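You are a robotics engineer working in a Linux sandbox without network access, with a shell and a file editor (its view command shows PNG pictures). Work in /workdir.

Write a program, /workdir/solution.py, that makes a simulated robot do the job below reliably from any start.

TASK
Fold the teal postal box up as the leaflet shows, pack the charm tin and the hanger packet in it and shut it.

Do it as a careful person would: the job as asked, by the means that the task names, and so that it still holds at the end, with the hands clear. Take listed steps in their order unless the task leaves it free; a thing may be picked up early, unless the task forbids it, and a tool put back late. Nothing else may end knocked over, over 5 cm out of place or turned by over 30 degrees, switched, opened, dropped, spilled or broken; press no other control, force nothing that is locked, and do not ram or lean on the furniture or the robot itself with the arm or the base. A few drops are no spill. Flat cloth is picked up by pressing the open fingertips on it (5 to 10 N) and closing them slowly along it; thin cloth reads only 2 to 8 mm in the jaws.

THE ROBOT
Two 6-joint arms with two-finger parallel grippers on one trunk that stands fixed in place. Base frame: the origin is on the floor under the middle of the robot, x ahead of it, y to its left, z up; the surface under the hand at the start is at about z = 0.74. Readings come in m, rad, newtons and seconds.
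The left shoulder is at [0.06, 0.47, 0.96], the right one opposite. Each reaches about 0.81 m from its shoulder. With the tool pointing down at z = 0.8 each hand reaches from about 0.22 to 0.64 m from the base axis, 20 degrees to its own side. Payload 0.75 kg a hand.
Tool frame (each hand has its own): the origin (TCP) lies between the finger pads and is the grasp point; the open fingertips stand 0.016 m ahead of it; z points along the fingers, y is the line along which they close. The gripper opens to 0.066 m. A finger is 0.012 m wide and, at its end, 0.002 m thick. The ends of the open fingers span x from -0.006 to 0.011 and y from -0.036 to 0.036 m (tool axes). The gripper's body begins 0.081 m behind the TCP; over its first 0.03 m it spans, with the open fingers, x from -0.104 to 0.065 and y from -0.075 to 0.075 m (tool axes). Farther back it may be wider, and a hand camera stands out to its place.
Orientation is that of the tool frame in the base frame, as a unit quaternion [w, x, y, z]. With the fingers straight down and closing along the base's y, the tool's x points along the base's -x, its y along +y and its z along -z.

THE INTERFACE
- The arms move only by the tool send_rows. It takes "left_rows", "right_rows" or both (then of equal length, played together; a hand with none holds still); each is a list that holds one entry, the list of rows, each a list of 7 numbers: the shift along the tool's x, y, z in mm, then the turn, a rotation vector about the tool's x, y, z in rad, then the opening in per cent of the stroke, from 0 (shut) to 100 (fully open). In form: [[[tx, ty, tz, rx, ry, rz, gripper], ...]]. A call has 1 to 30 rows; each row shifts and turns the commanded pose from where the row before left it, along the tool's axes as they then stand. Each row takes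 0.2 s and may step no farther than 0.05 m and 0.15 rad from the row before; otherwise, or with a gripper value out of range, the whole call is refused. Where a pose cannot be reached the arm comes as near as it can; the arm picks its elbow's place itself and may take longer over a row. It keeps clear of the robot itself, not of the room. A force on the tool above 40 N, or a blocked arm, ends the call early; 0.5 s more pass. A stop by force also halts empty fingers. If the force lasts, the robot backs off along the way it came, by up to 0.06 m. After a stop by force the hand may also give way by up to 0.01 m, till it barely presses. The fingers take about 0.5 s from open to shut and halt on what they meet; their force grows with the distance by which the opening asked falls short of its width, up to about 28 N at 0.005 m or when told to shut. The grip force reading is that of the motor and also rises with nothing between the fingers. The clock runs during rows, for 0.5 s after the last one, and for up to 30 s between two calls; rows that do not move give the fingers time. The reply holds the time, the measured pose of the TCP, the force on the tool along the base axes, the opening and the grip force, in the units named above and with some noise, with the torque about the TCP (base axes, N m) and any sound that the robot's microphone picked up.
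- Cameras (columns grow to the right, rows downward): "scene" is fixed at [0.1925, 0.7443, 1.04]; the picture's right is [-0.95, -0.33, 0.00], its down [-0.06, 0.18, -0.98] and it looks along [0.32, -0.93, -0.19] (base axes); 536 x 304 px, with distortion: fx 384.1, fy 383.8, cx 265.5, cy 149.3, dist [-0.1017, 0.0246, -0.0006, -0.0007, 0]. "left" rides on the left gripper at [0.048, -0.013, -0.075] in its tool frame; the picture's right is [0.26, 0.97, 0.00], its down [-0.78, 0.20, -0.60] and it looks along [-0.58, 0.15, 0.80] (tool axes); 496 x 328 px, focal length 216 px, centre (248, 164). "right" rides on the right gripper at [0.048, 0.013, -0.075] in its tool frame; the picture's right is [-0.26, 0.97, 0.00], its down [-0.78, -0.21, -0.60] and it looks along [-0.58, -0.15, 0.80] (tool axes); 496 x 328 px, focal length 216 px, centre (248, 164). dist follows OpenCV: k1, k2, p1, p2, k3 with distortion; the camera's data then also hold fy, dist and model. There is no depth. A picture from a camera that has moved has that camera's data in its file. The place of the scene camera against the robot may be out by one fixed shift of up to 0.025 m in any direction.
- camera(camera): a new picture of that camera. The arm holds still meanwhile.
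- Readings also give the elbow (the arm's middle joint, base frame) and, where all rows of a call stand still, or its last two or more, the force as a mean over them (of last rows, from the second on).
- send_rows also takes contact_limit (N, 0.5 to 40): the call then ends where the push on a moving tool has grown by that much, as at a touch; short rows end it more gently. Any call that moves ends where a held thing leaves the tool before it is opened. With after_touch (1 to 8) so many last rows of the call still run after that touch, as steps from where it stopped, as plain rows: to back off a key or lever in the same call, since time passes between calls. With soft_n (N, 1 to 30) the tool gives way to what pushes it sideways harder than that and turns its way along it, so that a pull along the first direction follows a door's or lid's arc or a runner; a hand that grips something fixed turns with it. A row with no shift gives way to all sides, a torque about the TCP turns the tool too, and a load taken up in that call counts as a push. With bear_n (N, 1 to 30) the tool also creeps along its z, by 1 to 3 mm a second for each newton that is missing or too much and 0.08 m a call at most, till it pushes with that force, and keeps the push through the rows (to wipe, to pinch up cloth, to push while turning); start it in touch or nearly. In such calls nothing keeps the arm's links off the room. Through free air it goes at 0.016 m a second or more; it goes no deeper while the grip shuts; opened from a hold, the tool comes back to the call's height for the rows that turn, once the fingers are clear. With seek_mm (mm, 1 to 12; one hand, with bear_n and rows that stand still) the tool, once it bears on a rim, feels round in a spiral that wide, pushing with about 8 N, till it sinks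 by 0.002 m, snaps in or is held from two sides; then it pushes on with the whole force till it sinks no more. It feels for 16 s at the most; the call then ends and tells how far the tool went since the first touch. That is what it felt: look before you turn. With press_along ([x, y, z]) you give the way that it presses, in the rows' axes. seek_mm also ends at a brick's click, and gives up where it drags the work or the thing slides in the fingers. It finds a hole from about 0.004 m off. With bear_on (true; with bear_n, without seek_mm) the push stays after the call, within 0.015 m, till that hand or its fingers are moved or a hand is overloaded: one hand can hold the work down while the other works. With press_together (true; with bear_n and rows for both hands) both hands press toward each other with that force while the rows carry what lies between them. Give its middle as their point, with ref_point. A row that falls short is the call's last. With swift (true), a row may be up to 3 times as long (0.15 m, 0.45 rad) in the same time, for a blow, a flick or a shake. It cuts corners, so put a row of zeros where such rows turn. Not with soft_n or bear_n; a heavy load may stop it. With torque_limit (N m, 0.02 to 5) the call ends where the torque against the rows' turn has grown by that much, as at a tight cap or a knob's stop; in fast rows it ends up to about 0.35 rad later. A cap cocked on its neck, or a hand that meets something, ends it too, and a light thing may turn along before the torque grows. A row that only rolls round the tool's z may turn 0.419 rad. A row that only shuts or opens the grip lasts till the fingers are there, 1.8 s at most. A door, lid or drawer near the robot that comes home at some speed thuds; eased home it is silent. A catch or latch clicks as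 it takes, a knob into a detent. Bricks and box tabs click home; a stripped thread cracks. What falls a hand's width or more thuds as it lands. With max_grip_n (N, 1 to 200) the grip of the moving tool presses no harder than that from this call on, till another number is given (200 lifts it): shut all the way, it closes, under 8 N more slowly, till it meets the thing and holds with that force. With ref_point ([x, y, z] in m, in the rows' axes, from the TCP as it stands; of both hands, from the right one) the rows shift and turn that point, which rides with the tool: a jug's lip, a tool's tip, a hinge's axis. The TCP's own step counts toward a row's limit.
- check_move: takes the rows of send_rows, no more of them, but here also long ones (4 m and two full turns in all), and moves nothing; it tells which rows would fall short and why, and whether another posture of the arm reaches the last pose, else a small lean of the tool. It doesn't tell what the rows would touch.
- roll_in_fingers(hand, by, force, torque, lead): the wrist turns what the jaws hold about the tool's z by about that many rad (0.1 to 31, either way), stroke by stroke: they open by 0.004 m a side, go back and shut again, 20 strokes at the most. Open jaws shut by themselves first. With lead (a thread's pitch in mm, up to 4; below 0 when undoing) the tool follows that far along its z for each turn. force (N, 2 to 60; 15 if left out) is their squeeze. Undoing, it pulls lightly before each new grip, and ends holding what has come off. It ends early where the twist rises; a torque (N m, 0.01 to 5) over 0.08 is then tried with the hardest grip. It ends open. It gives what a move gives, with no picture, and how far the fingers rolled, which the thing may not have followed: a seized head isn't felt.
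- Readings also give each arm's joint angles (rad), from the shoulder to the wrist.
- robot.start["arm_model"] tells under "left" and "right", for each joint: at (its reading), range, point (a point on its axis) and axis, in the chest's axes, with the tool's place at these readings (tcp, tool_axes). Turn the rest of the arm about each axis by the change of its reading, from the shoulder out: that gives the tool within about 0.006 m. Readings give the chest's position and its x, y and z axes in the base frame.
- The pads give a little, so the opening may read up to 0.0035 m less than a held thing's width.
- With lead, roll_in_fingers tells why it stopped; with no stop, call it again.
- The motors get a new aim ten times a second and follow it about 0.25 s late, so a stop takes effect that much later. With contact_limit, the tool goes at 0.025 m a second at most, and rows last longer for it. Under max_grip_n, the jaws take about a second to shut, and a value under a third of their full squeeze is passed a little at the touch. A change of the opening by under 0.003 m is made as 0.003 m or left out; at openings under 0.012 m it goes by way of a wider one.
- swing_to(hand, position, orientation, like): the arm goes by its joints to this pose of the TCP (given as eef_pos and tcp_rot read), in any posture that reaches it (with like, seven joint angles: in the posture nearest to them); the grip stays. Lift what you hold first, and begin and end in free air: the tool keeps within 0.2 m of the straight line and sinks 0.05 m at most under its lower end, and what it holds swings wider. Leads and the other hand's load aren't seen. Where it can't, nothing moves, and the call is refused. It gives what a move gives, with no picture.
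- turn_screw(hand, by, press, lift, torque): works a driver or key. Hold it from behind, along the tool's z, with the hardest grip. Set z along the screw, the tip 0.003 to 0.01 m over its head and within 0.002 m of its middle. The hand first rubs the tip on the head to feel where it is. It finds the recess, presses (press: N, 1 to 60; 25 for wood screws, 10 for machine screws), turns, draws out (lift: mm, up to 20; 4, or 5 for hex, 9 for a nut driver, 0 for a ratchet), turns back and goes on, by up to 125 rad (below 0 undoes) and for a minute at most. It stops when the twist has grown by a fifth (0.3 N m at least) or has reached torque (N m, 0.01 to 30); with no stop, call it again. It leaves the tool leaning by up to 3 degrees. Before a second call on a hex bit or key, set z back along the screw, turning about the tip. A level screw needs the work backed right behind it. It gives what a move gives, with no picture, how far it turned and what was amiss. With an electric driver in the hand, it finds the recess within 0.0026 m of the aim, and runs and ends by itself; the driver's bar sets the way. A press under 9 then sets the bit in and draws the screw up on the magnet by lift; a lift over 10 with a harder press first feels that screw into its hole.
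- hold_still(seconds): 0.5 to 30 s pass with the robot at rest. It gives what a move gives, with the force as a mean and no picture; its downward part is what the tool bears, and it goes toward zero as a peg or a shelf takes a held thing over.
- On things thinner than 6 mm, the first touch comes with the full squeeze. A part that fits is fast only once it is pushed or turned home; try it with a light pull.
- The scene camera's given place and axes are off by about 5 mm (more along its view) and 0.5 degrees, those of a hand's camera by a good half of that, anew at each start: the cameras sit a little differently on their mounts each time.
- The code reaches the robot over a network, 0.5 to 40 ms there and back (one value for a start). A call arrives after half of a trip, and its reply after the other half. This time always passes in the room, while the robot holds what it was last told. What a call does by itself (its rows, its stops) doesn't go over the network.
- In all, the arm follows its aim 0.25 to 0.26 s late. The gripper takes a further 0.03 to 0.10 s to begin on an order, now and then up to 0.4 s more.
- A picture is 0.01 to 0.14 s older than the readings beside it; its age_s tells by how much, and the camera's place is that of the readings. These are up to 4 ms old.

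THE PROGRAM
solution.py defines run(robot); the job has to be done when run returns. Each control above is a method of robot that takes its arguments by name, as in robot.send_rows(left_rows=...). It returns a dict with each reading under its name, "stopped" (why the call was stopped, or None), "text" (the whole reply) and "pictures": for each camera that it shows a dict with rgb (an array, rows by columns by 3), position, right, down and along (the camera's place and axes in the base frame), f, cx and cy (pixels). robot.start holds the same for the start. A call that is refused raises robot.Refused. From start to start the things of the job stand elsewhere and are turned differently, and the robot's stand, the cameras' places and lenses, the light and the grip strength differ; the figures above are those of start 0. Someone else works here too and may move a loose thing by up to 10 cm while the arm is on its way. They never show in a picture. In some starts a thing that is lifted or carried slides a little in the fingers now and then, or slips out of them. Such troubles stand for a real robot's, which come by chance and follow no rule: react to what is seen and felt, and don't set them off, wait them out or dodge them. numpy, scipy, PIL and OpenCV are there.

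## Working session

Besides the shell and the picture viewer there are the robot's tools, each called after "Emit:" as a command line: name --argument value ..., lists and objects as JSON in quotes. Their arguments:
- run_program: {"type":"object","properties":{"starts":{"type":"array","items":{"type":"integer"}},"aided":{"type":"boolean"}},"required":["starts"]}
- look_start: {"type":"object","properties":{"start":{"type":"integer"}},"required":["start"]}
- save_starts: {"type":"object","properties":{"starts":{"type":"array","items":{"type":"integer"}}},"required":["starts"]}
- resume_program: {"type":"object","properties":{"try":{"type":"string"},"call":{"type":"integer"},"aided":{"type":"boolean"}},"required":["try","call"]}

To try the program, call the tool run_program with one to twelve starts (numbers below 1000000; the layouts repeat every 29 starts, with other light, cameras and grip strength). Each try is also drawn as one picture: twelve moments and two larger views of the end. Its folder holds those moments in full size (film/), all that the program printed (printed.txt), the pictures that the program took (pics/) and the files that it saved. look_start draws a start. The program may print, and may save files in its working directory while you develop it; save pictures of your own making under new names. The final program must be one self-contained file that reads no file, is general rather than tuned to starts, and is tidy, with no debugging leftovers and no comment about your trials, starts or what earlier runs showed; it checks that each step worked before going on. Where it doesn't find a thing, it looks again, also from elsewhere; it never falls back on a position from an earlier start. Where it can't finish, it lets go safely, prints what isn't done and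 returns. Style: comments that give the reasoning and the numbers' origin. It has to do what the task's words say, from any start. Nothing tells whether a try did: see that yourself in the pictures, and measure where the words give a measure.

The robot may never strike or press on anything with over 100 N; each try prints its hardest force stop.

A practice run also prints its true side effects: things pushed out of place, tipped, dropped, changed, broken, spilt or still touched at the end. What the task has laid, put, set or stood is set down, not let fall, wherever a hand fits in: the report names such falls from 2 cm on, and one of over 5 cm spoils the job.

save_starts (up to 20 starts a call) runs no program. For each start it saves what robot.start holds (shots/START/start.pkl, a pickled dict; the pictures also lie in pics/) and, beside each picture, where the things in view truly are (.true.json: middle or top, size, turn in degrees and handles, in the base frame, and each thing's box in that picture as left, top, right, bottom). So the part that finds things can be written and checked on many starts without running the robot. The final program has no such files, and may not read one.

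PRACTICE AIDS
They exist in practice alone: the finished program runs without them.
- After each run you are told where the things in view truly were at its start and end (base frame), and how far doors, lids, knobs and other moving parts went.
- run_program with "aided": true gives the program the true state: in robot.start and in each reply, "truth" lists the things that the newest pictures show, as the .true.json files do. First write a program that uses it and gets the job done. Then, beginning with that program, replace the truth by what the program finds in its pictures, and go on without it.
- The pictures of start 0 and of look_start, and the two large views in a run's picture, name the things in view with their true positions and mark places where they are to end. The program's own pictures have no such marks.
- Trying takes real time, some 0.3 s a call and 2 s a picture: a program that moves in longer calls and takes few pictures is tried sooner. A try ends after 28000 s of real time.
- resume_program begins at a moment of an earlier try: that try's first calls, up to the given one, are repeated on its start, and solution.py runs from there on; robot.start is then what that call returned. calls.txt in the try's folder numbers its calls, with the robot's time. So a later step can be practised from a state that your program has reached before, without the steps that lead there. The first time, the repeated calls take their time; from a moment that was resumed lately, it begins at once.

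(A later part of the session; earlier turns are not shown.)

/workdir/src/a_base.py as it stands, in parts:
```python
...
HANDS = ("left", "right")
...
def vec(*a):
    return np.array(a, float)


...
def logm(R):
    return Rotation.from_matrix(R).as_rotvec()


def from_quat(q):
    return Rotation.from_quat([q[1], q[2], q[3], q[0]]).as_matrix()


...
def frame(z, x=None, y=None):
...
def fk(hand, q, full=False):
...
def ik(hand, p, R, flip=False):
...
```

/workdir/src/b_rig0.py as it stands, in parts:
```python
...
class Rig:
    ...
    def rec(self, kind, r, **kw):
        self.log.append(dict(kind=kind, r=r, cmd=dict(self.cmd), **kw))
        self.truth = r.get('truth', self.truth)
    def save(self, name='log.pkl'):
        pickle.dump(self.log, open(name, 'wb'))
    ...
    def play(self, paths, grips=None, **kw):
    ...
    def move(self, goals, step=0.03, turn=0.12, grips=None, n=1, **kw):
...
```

View /workdir/tmp/m.png

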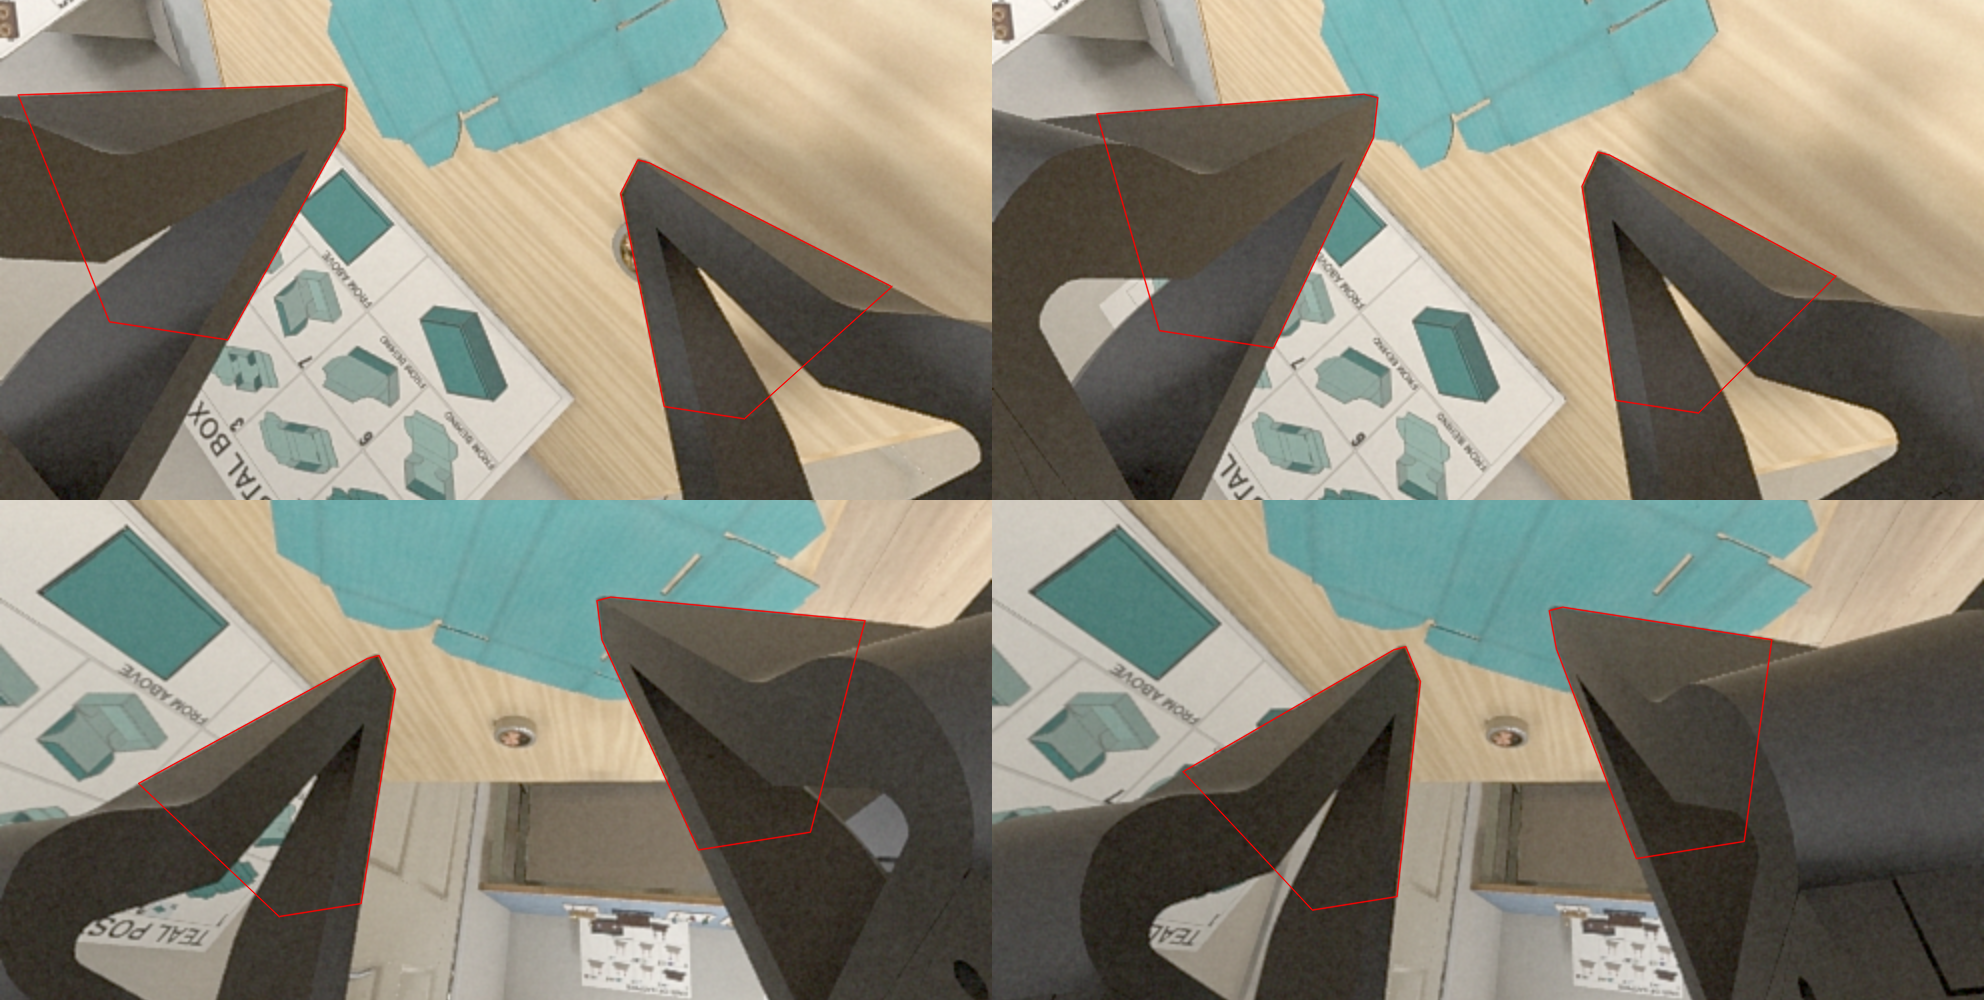

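```bash
cd /workdir
cat > tmp/e3.py <<'E'
def run(robot):
    g=Rig(robot)
    R0={'left':frame(vec(0.1,-0.5,-1),x=vec(-0.3,1,0)),'right':frame(vec(0.1,0.5,-1),x=vec(-0.3,-1,0))}
    g.move({'left':(vec(0.35,0.12,0.83),R0['left']),'right':(vec(0.35,-0.12,0.83),R0['right'])})
    q0={h:ik(h,*g.cmd[h])[0] for h in HANDS}
    tri=np.r_[np.arange(1,13),np.arange(11,-13,-1),np.arange(-11,1)]
    for d in [vec(1,0,0,0,0,0),vec(0,1,-1,0,0,0),vec(0,0,0,1,1,1)]:
        for k in tri:
            g.play({h:[fk(h,q0[h]+d*k*0.0035)] for h in HANDS})
    for i in range(5): 
        g.last=robot.hold_still(seconds=2);g.rec('move',g.last,hands=[])
    g.save()
E
cat src/a_base.py src/b_rig0.py tmp/e3.py > solution.py
```

```text
(no output)
```

Emit:
run_program --starts '[2,10]'

```text
start 2: the program ran to its end; ended at 125 s after 150 calls; force stops 0; side effects: none; picture: runs/007_start2/film.png
truly, at the start (base frame, m): teal postal box middle [0.399, 0.024, 0.741], turned -123.0 degrees; charm tin middle [0.493, 0.212, 0.748], turned -138.0 degrees; teal postal box inside top [0.4, 0.023, 0.743], turned -123.0 degrees; hanger packet middle [0.531, -0.323, 0.748], turned 20.0 degrees; teal postal box wall top middle [0.318, 0.077, 0.741], turned to -0.0 degrees (shut 90.0, open 0.0); teal postal box inner wall middle [0.299, 0.089, 0.741], turned to 0.0 degrees (shut 90.0, open 0.0); teal postal box front wall middle [0.337, 0.064, 0.741], turned to -0.0 degrees (shut 90.0, open 0.0); teal postal box left front ear middle [0.389, 0.145, 0.741], turned to -0.0 degrees (shut 90.0, open 0.0); teal postal box left side middle [0.451, 0.104, 0.741], turned to 0.0 degrees (shut 90.0, open 0.0); teal postal box right front ear middle [0.283, -0.015, 0.741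], turned to -0.0 degrees (shut 90.0, open 0.0); teal postal box right side middle [0.346, -0.057, 0.741], turned to 0.0 degrees (shut 90.0, open 0.0); teal postal box back wall middle [0.46, -0.017, 0.741], turned to -0.0 degrees (shut 90.0, open 0.0); teal postal box left back ear middle [0.512, 0.064, 0.741], turned to 0.0 degrees (shut 90.0, open 0.0); teal postal box right back ear middle [0.407, -0.097, 0.741], turned to 0.0 degrees (shut 90.0, open 0.0); teal postal box lid middle [0.518, -0.055, 0.741], turned to -0.0 degrees (shut 90.0, open 0.0); teal postal box left lid wing middle [0.567, 0.016, 0.741], turned to 0.0 degrees (shut 90.0, open 0.0)
truly, at the end (base frame, m): teal postal box middle [0.399, 0.024, 0.741], turned -123.0 degrees; charm tin middle [0.493, 0.212, 0.748], turned -138.0 degrees; teal postal box inside top [0.4, 0.023, 0.743], turned -123.0 degrees; hanger packet middle [0.531, -0.323, 0.748], turned 20.0 degrees; teal postal box left front ear middle [0.389, 0.145, 0.741], turned to -0.0 degrees (shut 90.0, open 0.0); teal postal box right side middle [0.346, -0.057, 0.741], turned to 0.0 degrees (shut 90.0, open 0.0); teal postal box right back ear middle [0.407, -0.097, 0.741], turned to 0.0 degrees (shut 90.0, open 0.0); teal postal box wall top middle [0.318, 0.077, 0.741], turned to -0.0 degrees (shut 90.0, open 0.0); teal postal box front wall middle [0.337, 0.064, 0.741], turned to -0.0 degrees (shut 90.0, open 0.0); teal postal box inner wall middle [0.299, 0.089, 0.741], turned to 0.0 degrees (shut 90.0, open 0.0); teal postal box left side middle [0.451, 0.104, 0.741], turned to 0.0 degrees (shut 90.0, open 0.0); teal postal box right front ear middle [0.283, -0.015, 0.741], turned to -0.0 degrees (shut 90.0, open 0.0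); teal postal box right lid wing middle [0.472, -0.128, 0.741], turned to 0.0 degrees (shut 90.0, open 0.0); teal postal box back wall middle [0.46, -0.017, 0.741], turned to -0.0 degrees (shut 90.0, open 0.0); teal postal box left back ear middle [0.512, 0.064, 0.741], turned to 0.0 degrees (shut 90.0, open 0.0); teal postal box lid middle [0.518, -0.055, 0.741], turned to -0.0 degrees (shut 90.0, open 0.0)
truly, parts that move: teal postal box wall top turns from 90 (shut) to 0 (open) degrees: -0 at the start, -0 to -0 on the way, -0 at the end; teal postal box inner wall turns from 90 (shut) to 0 (open) degrees: 0 at the start, 0 to 0 on the way, 0 at the end; teal postal box front wall turns from 90 (shut) to 0 (open) degrees: -0 at the start, -0 to -0 on the way, -0 at the end; teal postal box left front ear turns from 90 (shut) to 0 (open) degrees: -0 at the start, -0 to -0 on the way, -0 at the end; teal postal box left side turns from 90 (shut) to 0 (open) degrees: 0 at the start, 0 to 0 on the way, 0 at the end; teal postal box right front ear turns from 90 (shut) to 0 (open) degrees: -0 at the start, -0 to -0 on the way, -0 at the end; teal postal box right side turns from 90 (shut) to 0 (open) degrees: 0 at the start, 0 to 0 on the way, 0 at the end; teal postal box back wall turns from 90 (shut) to 0 (open) degrees: -0 at the start, -0 to -0 on the way, -0 at the end

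start 10: the program ran to its end; ended at 120 s after 150 calls; force stops 0; side effects: none; picture: runs/007_start10/film.png
truly, at the start (base frame, m): teal postal box middle [0.332, -0.012, 0.741], turned -106.0 degrees; charm tin middle [0.35, 0.272, 0.748], turned -37.0 degrees; teal postal box inside top [0.333, -0.012, 0.743], turned -106.0 degrees; hanger packet middle [0.331, -0.245, 0.748], turned -1.0 degrees; teal postal box left side middle [0.358, 0.081, 0.741], turned to 0.0 degrees (shut 90.0, open 0.0); teal postal box left front ear middle [0.285, 0.101, 0.741], turned to -0.0 degrees (shut 90.0, open 0.0); teal postal box right back ear middle [0.376, -0.124, 0.741], turned to 0.0 degrees (shut 90.0, open 0.0); teal postal box left back ear middle [0.428, 0.061, 0.741], turned to 0.0 degrees (shut 90.0, open 0.0); teal postal box right lid wing middle [0.448, -0.133, 0.741], turned to 0.0 degrees (shut 90.0, open 0.0); teal postal box front wall middle [0.261, 0.008, 0.741], turned to -0.0 degrees (shut 90.0, open 0.0); teal postal box right side middle [0.306, -0.104, 0.741], turned to 0.0 degrees (shut 90.0, open 0.0); teal postal box wall top middle [0.239, 0.014, 0.741], turned to -0.0 degrees (shut 90.0, open 0.0); teal postal box inner wall middle [0.217, 0.02, 0.741], turned to 0.0 degrees (shut 90.0, open 0.0); teal postal box back wall middle [0.403, -0.032, 0.741], turned to -0.0 degrees (shut 90.0, open 0.0); teal postal box lid middle [0.469, -0.05, 0.741], turned to -0.0 degrees (shut 90.0, open 0.0); teal postal box left lid wing middle [0.494, 0.032, 0.741], turned to 0.0 degrees (shut 90.0, open 0.0)
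truly, at the end (base frame, m): teal postal box middle [0.332, -0.012, 0.741], turned -106.0 degrees; charm tin middle [0.35, 0.272, 0.748], turned -37.0 degrees; teal postal box inside top [0.333, -0.012, 0.743], turned -106.0 degrees; hanger packet middle [0.331, -0.245, 0.748], turned -1.0 degrees; teal postal box right back ear middle [0.376, -0.124, 0.741], turned to 0.0 degrees (shut 90.0, open 0.0); teal postal box left side middle [0.358, 0.081, 0.741], turned to 0.0 degrees (shut 90.0, open 0.0); teal postal box right side middle [0.306, -0.104, 0.741], turned to 0.0 degrees (shut 90.0, open 0.0); teal postal box left front ear middle [0.285, 0.101, 0.741], turned to -0.0 degrees (shut 90.0, open 0.0); teal postal box right lid wing middle [0.448, -0.133, 0.741], turned to 0.0 degrees (shut 90.0, open 0.0); teal postal box left back ear middle [0.428, 0.061, 0.741], turned to 0.0 degrees (shut 90.0, open 0.0); teal postal box back wall middle [0.403, -0.032, 0.741], turned to -0.0 degrees (shut 90.0, open 0.0); teal postal box right front ear middle [0.234, -0.084, 0.741], turned to -0.0 degrees (shut 90.0, open 0.0); teal postal box lid middle [0.469, -0.05, 0.741], turned to -0.0 degrees (shut 90.0, open 0.0); teal postal box front wall middle [0.261, 0.008, 0.741], turned to -0.0 degrees (shut 90.0, open 0.0); teal postal box wall top middle [0.239, 0.014, 0.741], turned to -0.0 degrees (shut 90.0, open 0.0); teal postal box left lid wing middle [0.494, 0.032, 0.741], turned to 0.0 degrees (shut 90.0, open 0.0)
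truly, parts that move: teal postal box left side turns from 90 (shut) to 0 (open) degrees: 0 at the start, 0 to 0 on the way, 0 at the end; teal postal box left front ear turns from 90 (shut) to 0 (open) degrees: -0 at the start, -0 to -0 on the way, -0 at the end; teal postal box right back ear turns from 90 (shut) to 0 (open) degrees: 0 at the start, 0 to 0 on the way, 0 at the end; teal postal box left back ear turns from 90 (shut) to 0 (open) degrees: 0 at the start, 0 to 0 on the way, 0 at the end; teal postal box right lid wing turns from 90 (shut) to 0 (open) degrees: 0 at the start, 0 to 0 on the way, 0 at the end; teal postal box front wall turns from 90 (shut) to 0 (open) degrees: -0 at the start, -0 to -0 on the way, -0 at the end; teal postal box right side turns from 90 (shut) to 0 (open) degrees: 0 at the start, 0 to 0 on the way, 0 at the end; teal postal box wall top turns from 90 (shut) to 0 (open) degrees: -0 at the start, -0 to -0 on the way, -0 at the end
```

```bash
cd /workdir; python3 -c "import matplotlib; print(matplotlib.__version__)"; cat > tmp/t.py <<'E'
exec(open('src/a_base.py').read())
import pickle,glob
im=np.full((4*250,6*320,3),255,'u1')
for r,(run,h) in enumerate([(a,b) for a in sorted(glob.glob('runs/007*')) for b in HANDS]):
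    L=pickle.load(open(run+'/log.pkl','rb'))
    qc=np.array([ik(h,*l['cmd'][h])[0] for l in L]);qm=np.array([ik(h,np.array(l['r'][h+'_eef_pos']),from_quat(l['r'][h+'_tcp_rot']))[0] for l in L])
    F=np.array([np.r_[l['r'][h+'_force'],l['r'][h+'_torque']] for l in L])
    tau=[]
    for q,f in zip(qm,F):
        p,R,ax,pt=fk(h,q,True);tau.append([np.cross(a,p-o)@f[:3]+a@f[3:] for a,o in zip(ax,pt)])
    tau=np.array(tau);lag=qm-qc
    print(run,h,'kp',[round(np.polyfit(lag[:,j],tau[:,j],1)[0],1) for j in range(6)],'tau0',[round(np.polyfit(lag[:,j],tau[:,j],1)[1],2) for j in range(6)],np.round(np.degrees(np.percentile(lag,[4,96],axis=0)),2).tolist())
    for j in range(6):
        x=np.degrees(qc[:,j]-qc[0,j]);y=np.degrees(qm[:,j]-qc[0,j])
        o=vec(j*320+160,r*250+125)
        cv2.line(im,tuple((o+[-120,120]).astype(int)),tuple((o+[120,-120]).astype(int)),(200,200,200))
        P=(np.c_[x,-y]*40+o).astype(int);cv2.polylines(im,[P],False,(255,0,0))
        for p in P: cv2.circle(im,tuple(p),2,(0,0,255),-1)
cv2.imwrite('tmp/m.png',im)
E
python3 tmp/t.py | sed 's/np.float64//g'
```

```text
runs/007_start10 left kp [(8.4), (81.9), (313.8), (4.3), (90.3), (4.9)] tau0 [(0.08), (0.1), (-0.18), (-0.04), (0.4), (-0.01)] [[-0.08, -0.66, -0.26, -0.34, -0.49, -0.71], [0.27, 0.86, 0.63, 0.64, 0.35, 0.58]]
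runs/007_start10 right kp [(49.1), (65.4), (354.9), (3.2), (39.9), (2.3)] tau0 [(0.1), (0.02), (1.07), (-0.05), (0.09), (-0.01)] [[-0.23, -0.45, -0.55, -0.6, -0.27, -0.69], [0.22, 1.01, 0.42, 0.58, 0.42, 0.49]]
runs/007_start2 left kp [(82.4), (67.5), (321.3), (0.4), (68.7), (1.5)] tau0 [(-0.04), (0.14), (0.03), (-0.04), (0.2), (-0.01)] [[-0.12, -0.6, -0.35, -0.44, -0.26, -0.72], [0.3, 0.85, 0.56, 0.97, 0.41, 0.64]]
runs/007_start2 right kp [(80.1), (73.3), (273.8), (1.1), (-52.0), (2.6)] tau0 [(0.05), (-0.08), (1.08), (-0.05), (0.43), (-0.0)] [[-0.14, -0.4, -0.83, -0.22, -0.09, -0.89], [0.24, 1.2, 0.2, 0.96, 0.6, 0.41]]Traceback (most recent call last):
  File "<string>", line 1, in <module>
    import matplotlib; print(matplotlib.__version__)
    ^^^^^^^^^^^^^^^^^
ModuleNotFoundError: No module named 'matplotlib'
```

View /workdir/tmp/m.png

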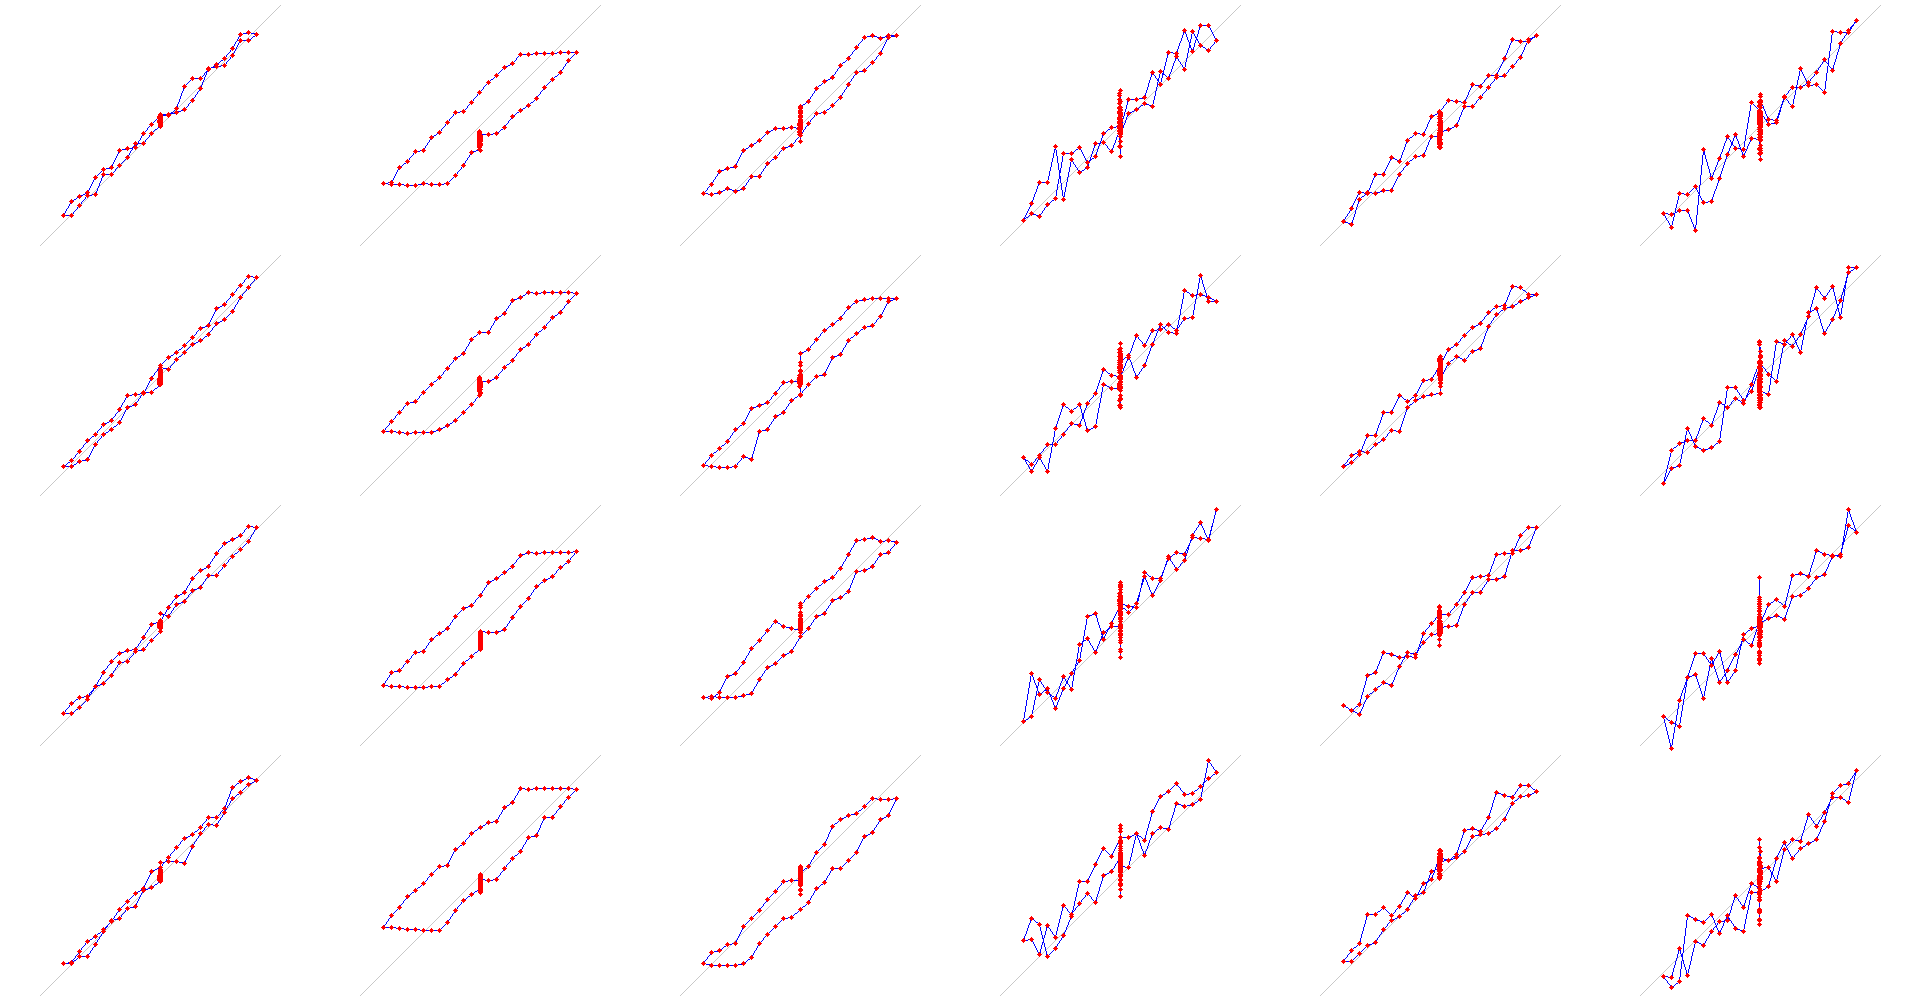

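```bash
cd /workdir; cat > tmp/t.py <<'E'
exec(open('src/a_base.py').read())
import pickle,glob
np.set_printoptions(precision=2,suppress=True,linewidth=200)
for r,(run,h) in enumerate([(a,b) for a in sorted(glob.glob('runs/007*')) for b in HANDS]):
    L=pickle.load(open(run+'/log.pkl','rb'))
    E=np.array([np.array(l['r'][h+'_eef_pos'])-l['cmd'][h][0] for l in L])*1e3
    Er=np.degrees([logm(from_quat(l['r'][h+'_tcp_rot'])@l['cmd'][h][1].T) for l in L])
    print(run,h,'noise',np.diff(E[3:48],axis=0).std(0)/1.41,np.diff(E[100:144],axis=0).std(0)/1.41,np.diff(Er[100:144],axis=0).std(0)/1.41,'hold',E[-6],E[-1])
    if r==0: print(E[1:145:3].T); print(np.array([l['r'][h+'_force'] for l in L])[1:145:3].T.round(0))
E
python3 tmp/t.py
```

```text
runs/007_start10 left noise [0.48 0.45 0.23] [0.46 0.43 0.22] [0.14 0.19 0.18] hold [ 1.2 -0.5  1.8] [ 0.6 -0.1  1. ]
[[ 1.13  1.93  0.76  0.33 -0.11 -0.39 -1.33 -0.04 -1.12 -0.67 -0.79 -0.77  1.04  1.51  0.22  1.16  0.35 -1.7  -2.23 -2.36 -1.49  0.42  0.55  0.2   0.35  0.72 -0.19 -0.3  -0.93 -3.03 -2.12 -1.89
  -1.24 -0.87 -1.29 -0.41 -1.55 -1.93 -0.61 -1.39 -1.36 -1.02 -0.88 -0.74  1.11  0.66  0.92  1.09]
 [-2.39 -0.47 -1.9  -1.27 -0.7  -1.32 -1.28 -1.48 -1.02 -1.89 -2.21 -2.06 -0.82 -0.26 -0.53 -0.54 -0.27  1.29  1.65  1.79  1.   -0.84 -0.99 -0.45 -0.63 -1.22 -0.42 -0.83 -0.37  1.75  0.65  0.55
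   0.03  0.03 -0.94 -0.98 -1.03 -1.29 -0.62 -0.94  0.47  0.21  0.07 -1.15 -0.75 -0.34 -0.91 -0.85]
 [ 5.2   4.5   4.4   3.5   2.9   3.2   2.8   3.4   2.6   2.9   3.1   2.8   2.7   2.7   2.2   2.3   2.87  1.81  2.28  1.78  0.88 -0.92 -4.3  -5.35 -4.77 -4.86 -5.13 -5.86 -5.3  -3.37  1.38  2.26
   2.31  2.51  2.77  2.38  2.15  2.64  2.2   2.21  1.59  1.62  1.91  2.36  2.1   1.96  2.29  1.97]]
[[-0. -0.  0.  0.  0. -3. -6. -3. -5.  0. -2. -1. -2.  1. -1.  0. -0. -6. -7. -6. -4.  3.  7.  8.  9.  9.  9. 10.  7. -2. -6. -8. -7. -3. -7. -3. -4. -1. -2. -4. -2. -2. -3.  0.  0. -3. -2.  1.]
 [ 0. -0. -2.  0.  0.  1.  4.  2.  4.  0.  1.  1.  3. -1.  2.  0.  2.  7.  8.  7.  4. -3. -7. -8. -8. -8. -8. -8. -7.  1.  7.  7.  6.  3.  5.  2.  4.  0.  3.  2.  3.  3.  4.  0.  0.  2.  1. -0.]
 [ 4.  3.  2.  2.  2.  1.  1.  2.  3.  3.  2.  2.  2.  2.  3.  2.  2.  3.  4.  4.  3. -2. -7. -7. -7. -6. -6. -5. -7. -5.  0.  2.  3.  3.  1.  3.  2.  3.  3.  3.  1.  2.  2.  3.  3.  2.  2.  2.]]
runs/007_start10 right noise [0.35 0.46 0.22] [0.44 0.32 0.21] [0.13 0.15 0.16] hold [2.1 1.1 1.9] [1.  0.8 1.3]
runs/007_start2 left noise [0.4  0.38 0.2 ] [0.51 0.44 0.25] [0.15 0.18 0.16] hold [ 1.7 -0.9  2.5] [ 0.7 -0.8  1.7]
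runs/007_start2 right noise [0.52 0.41 0.25] [0.47 0.43 0.25] [0.12 0.16 0.16] hold [0.5 1.6 1.6] [-0.1  1.7  1.2]
```

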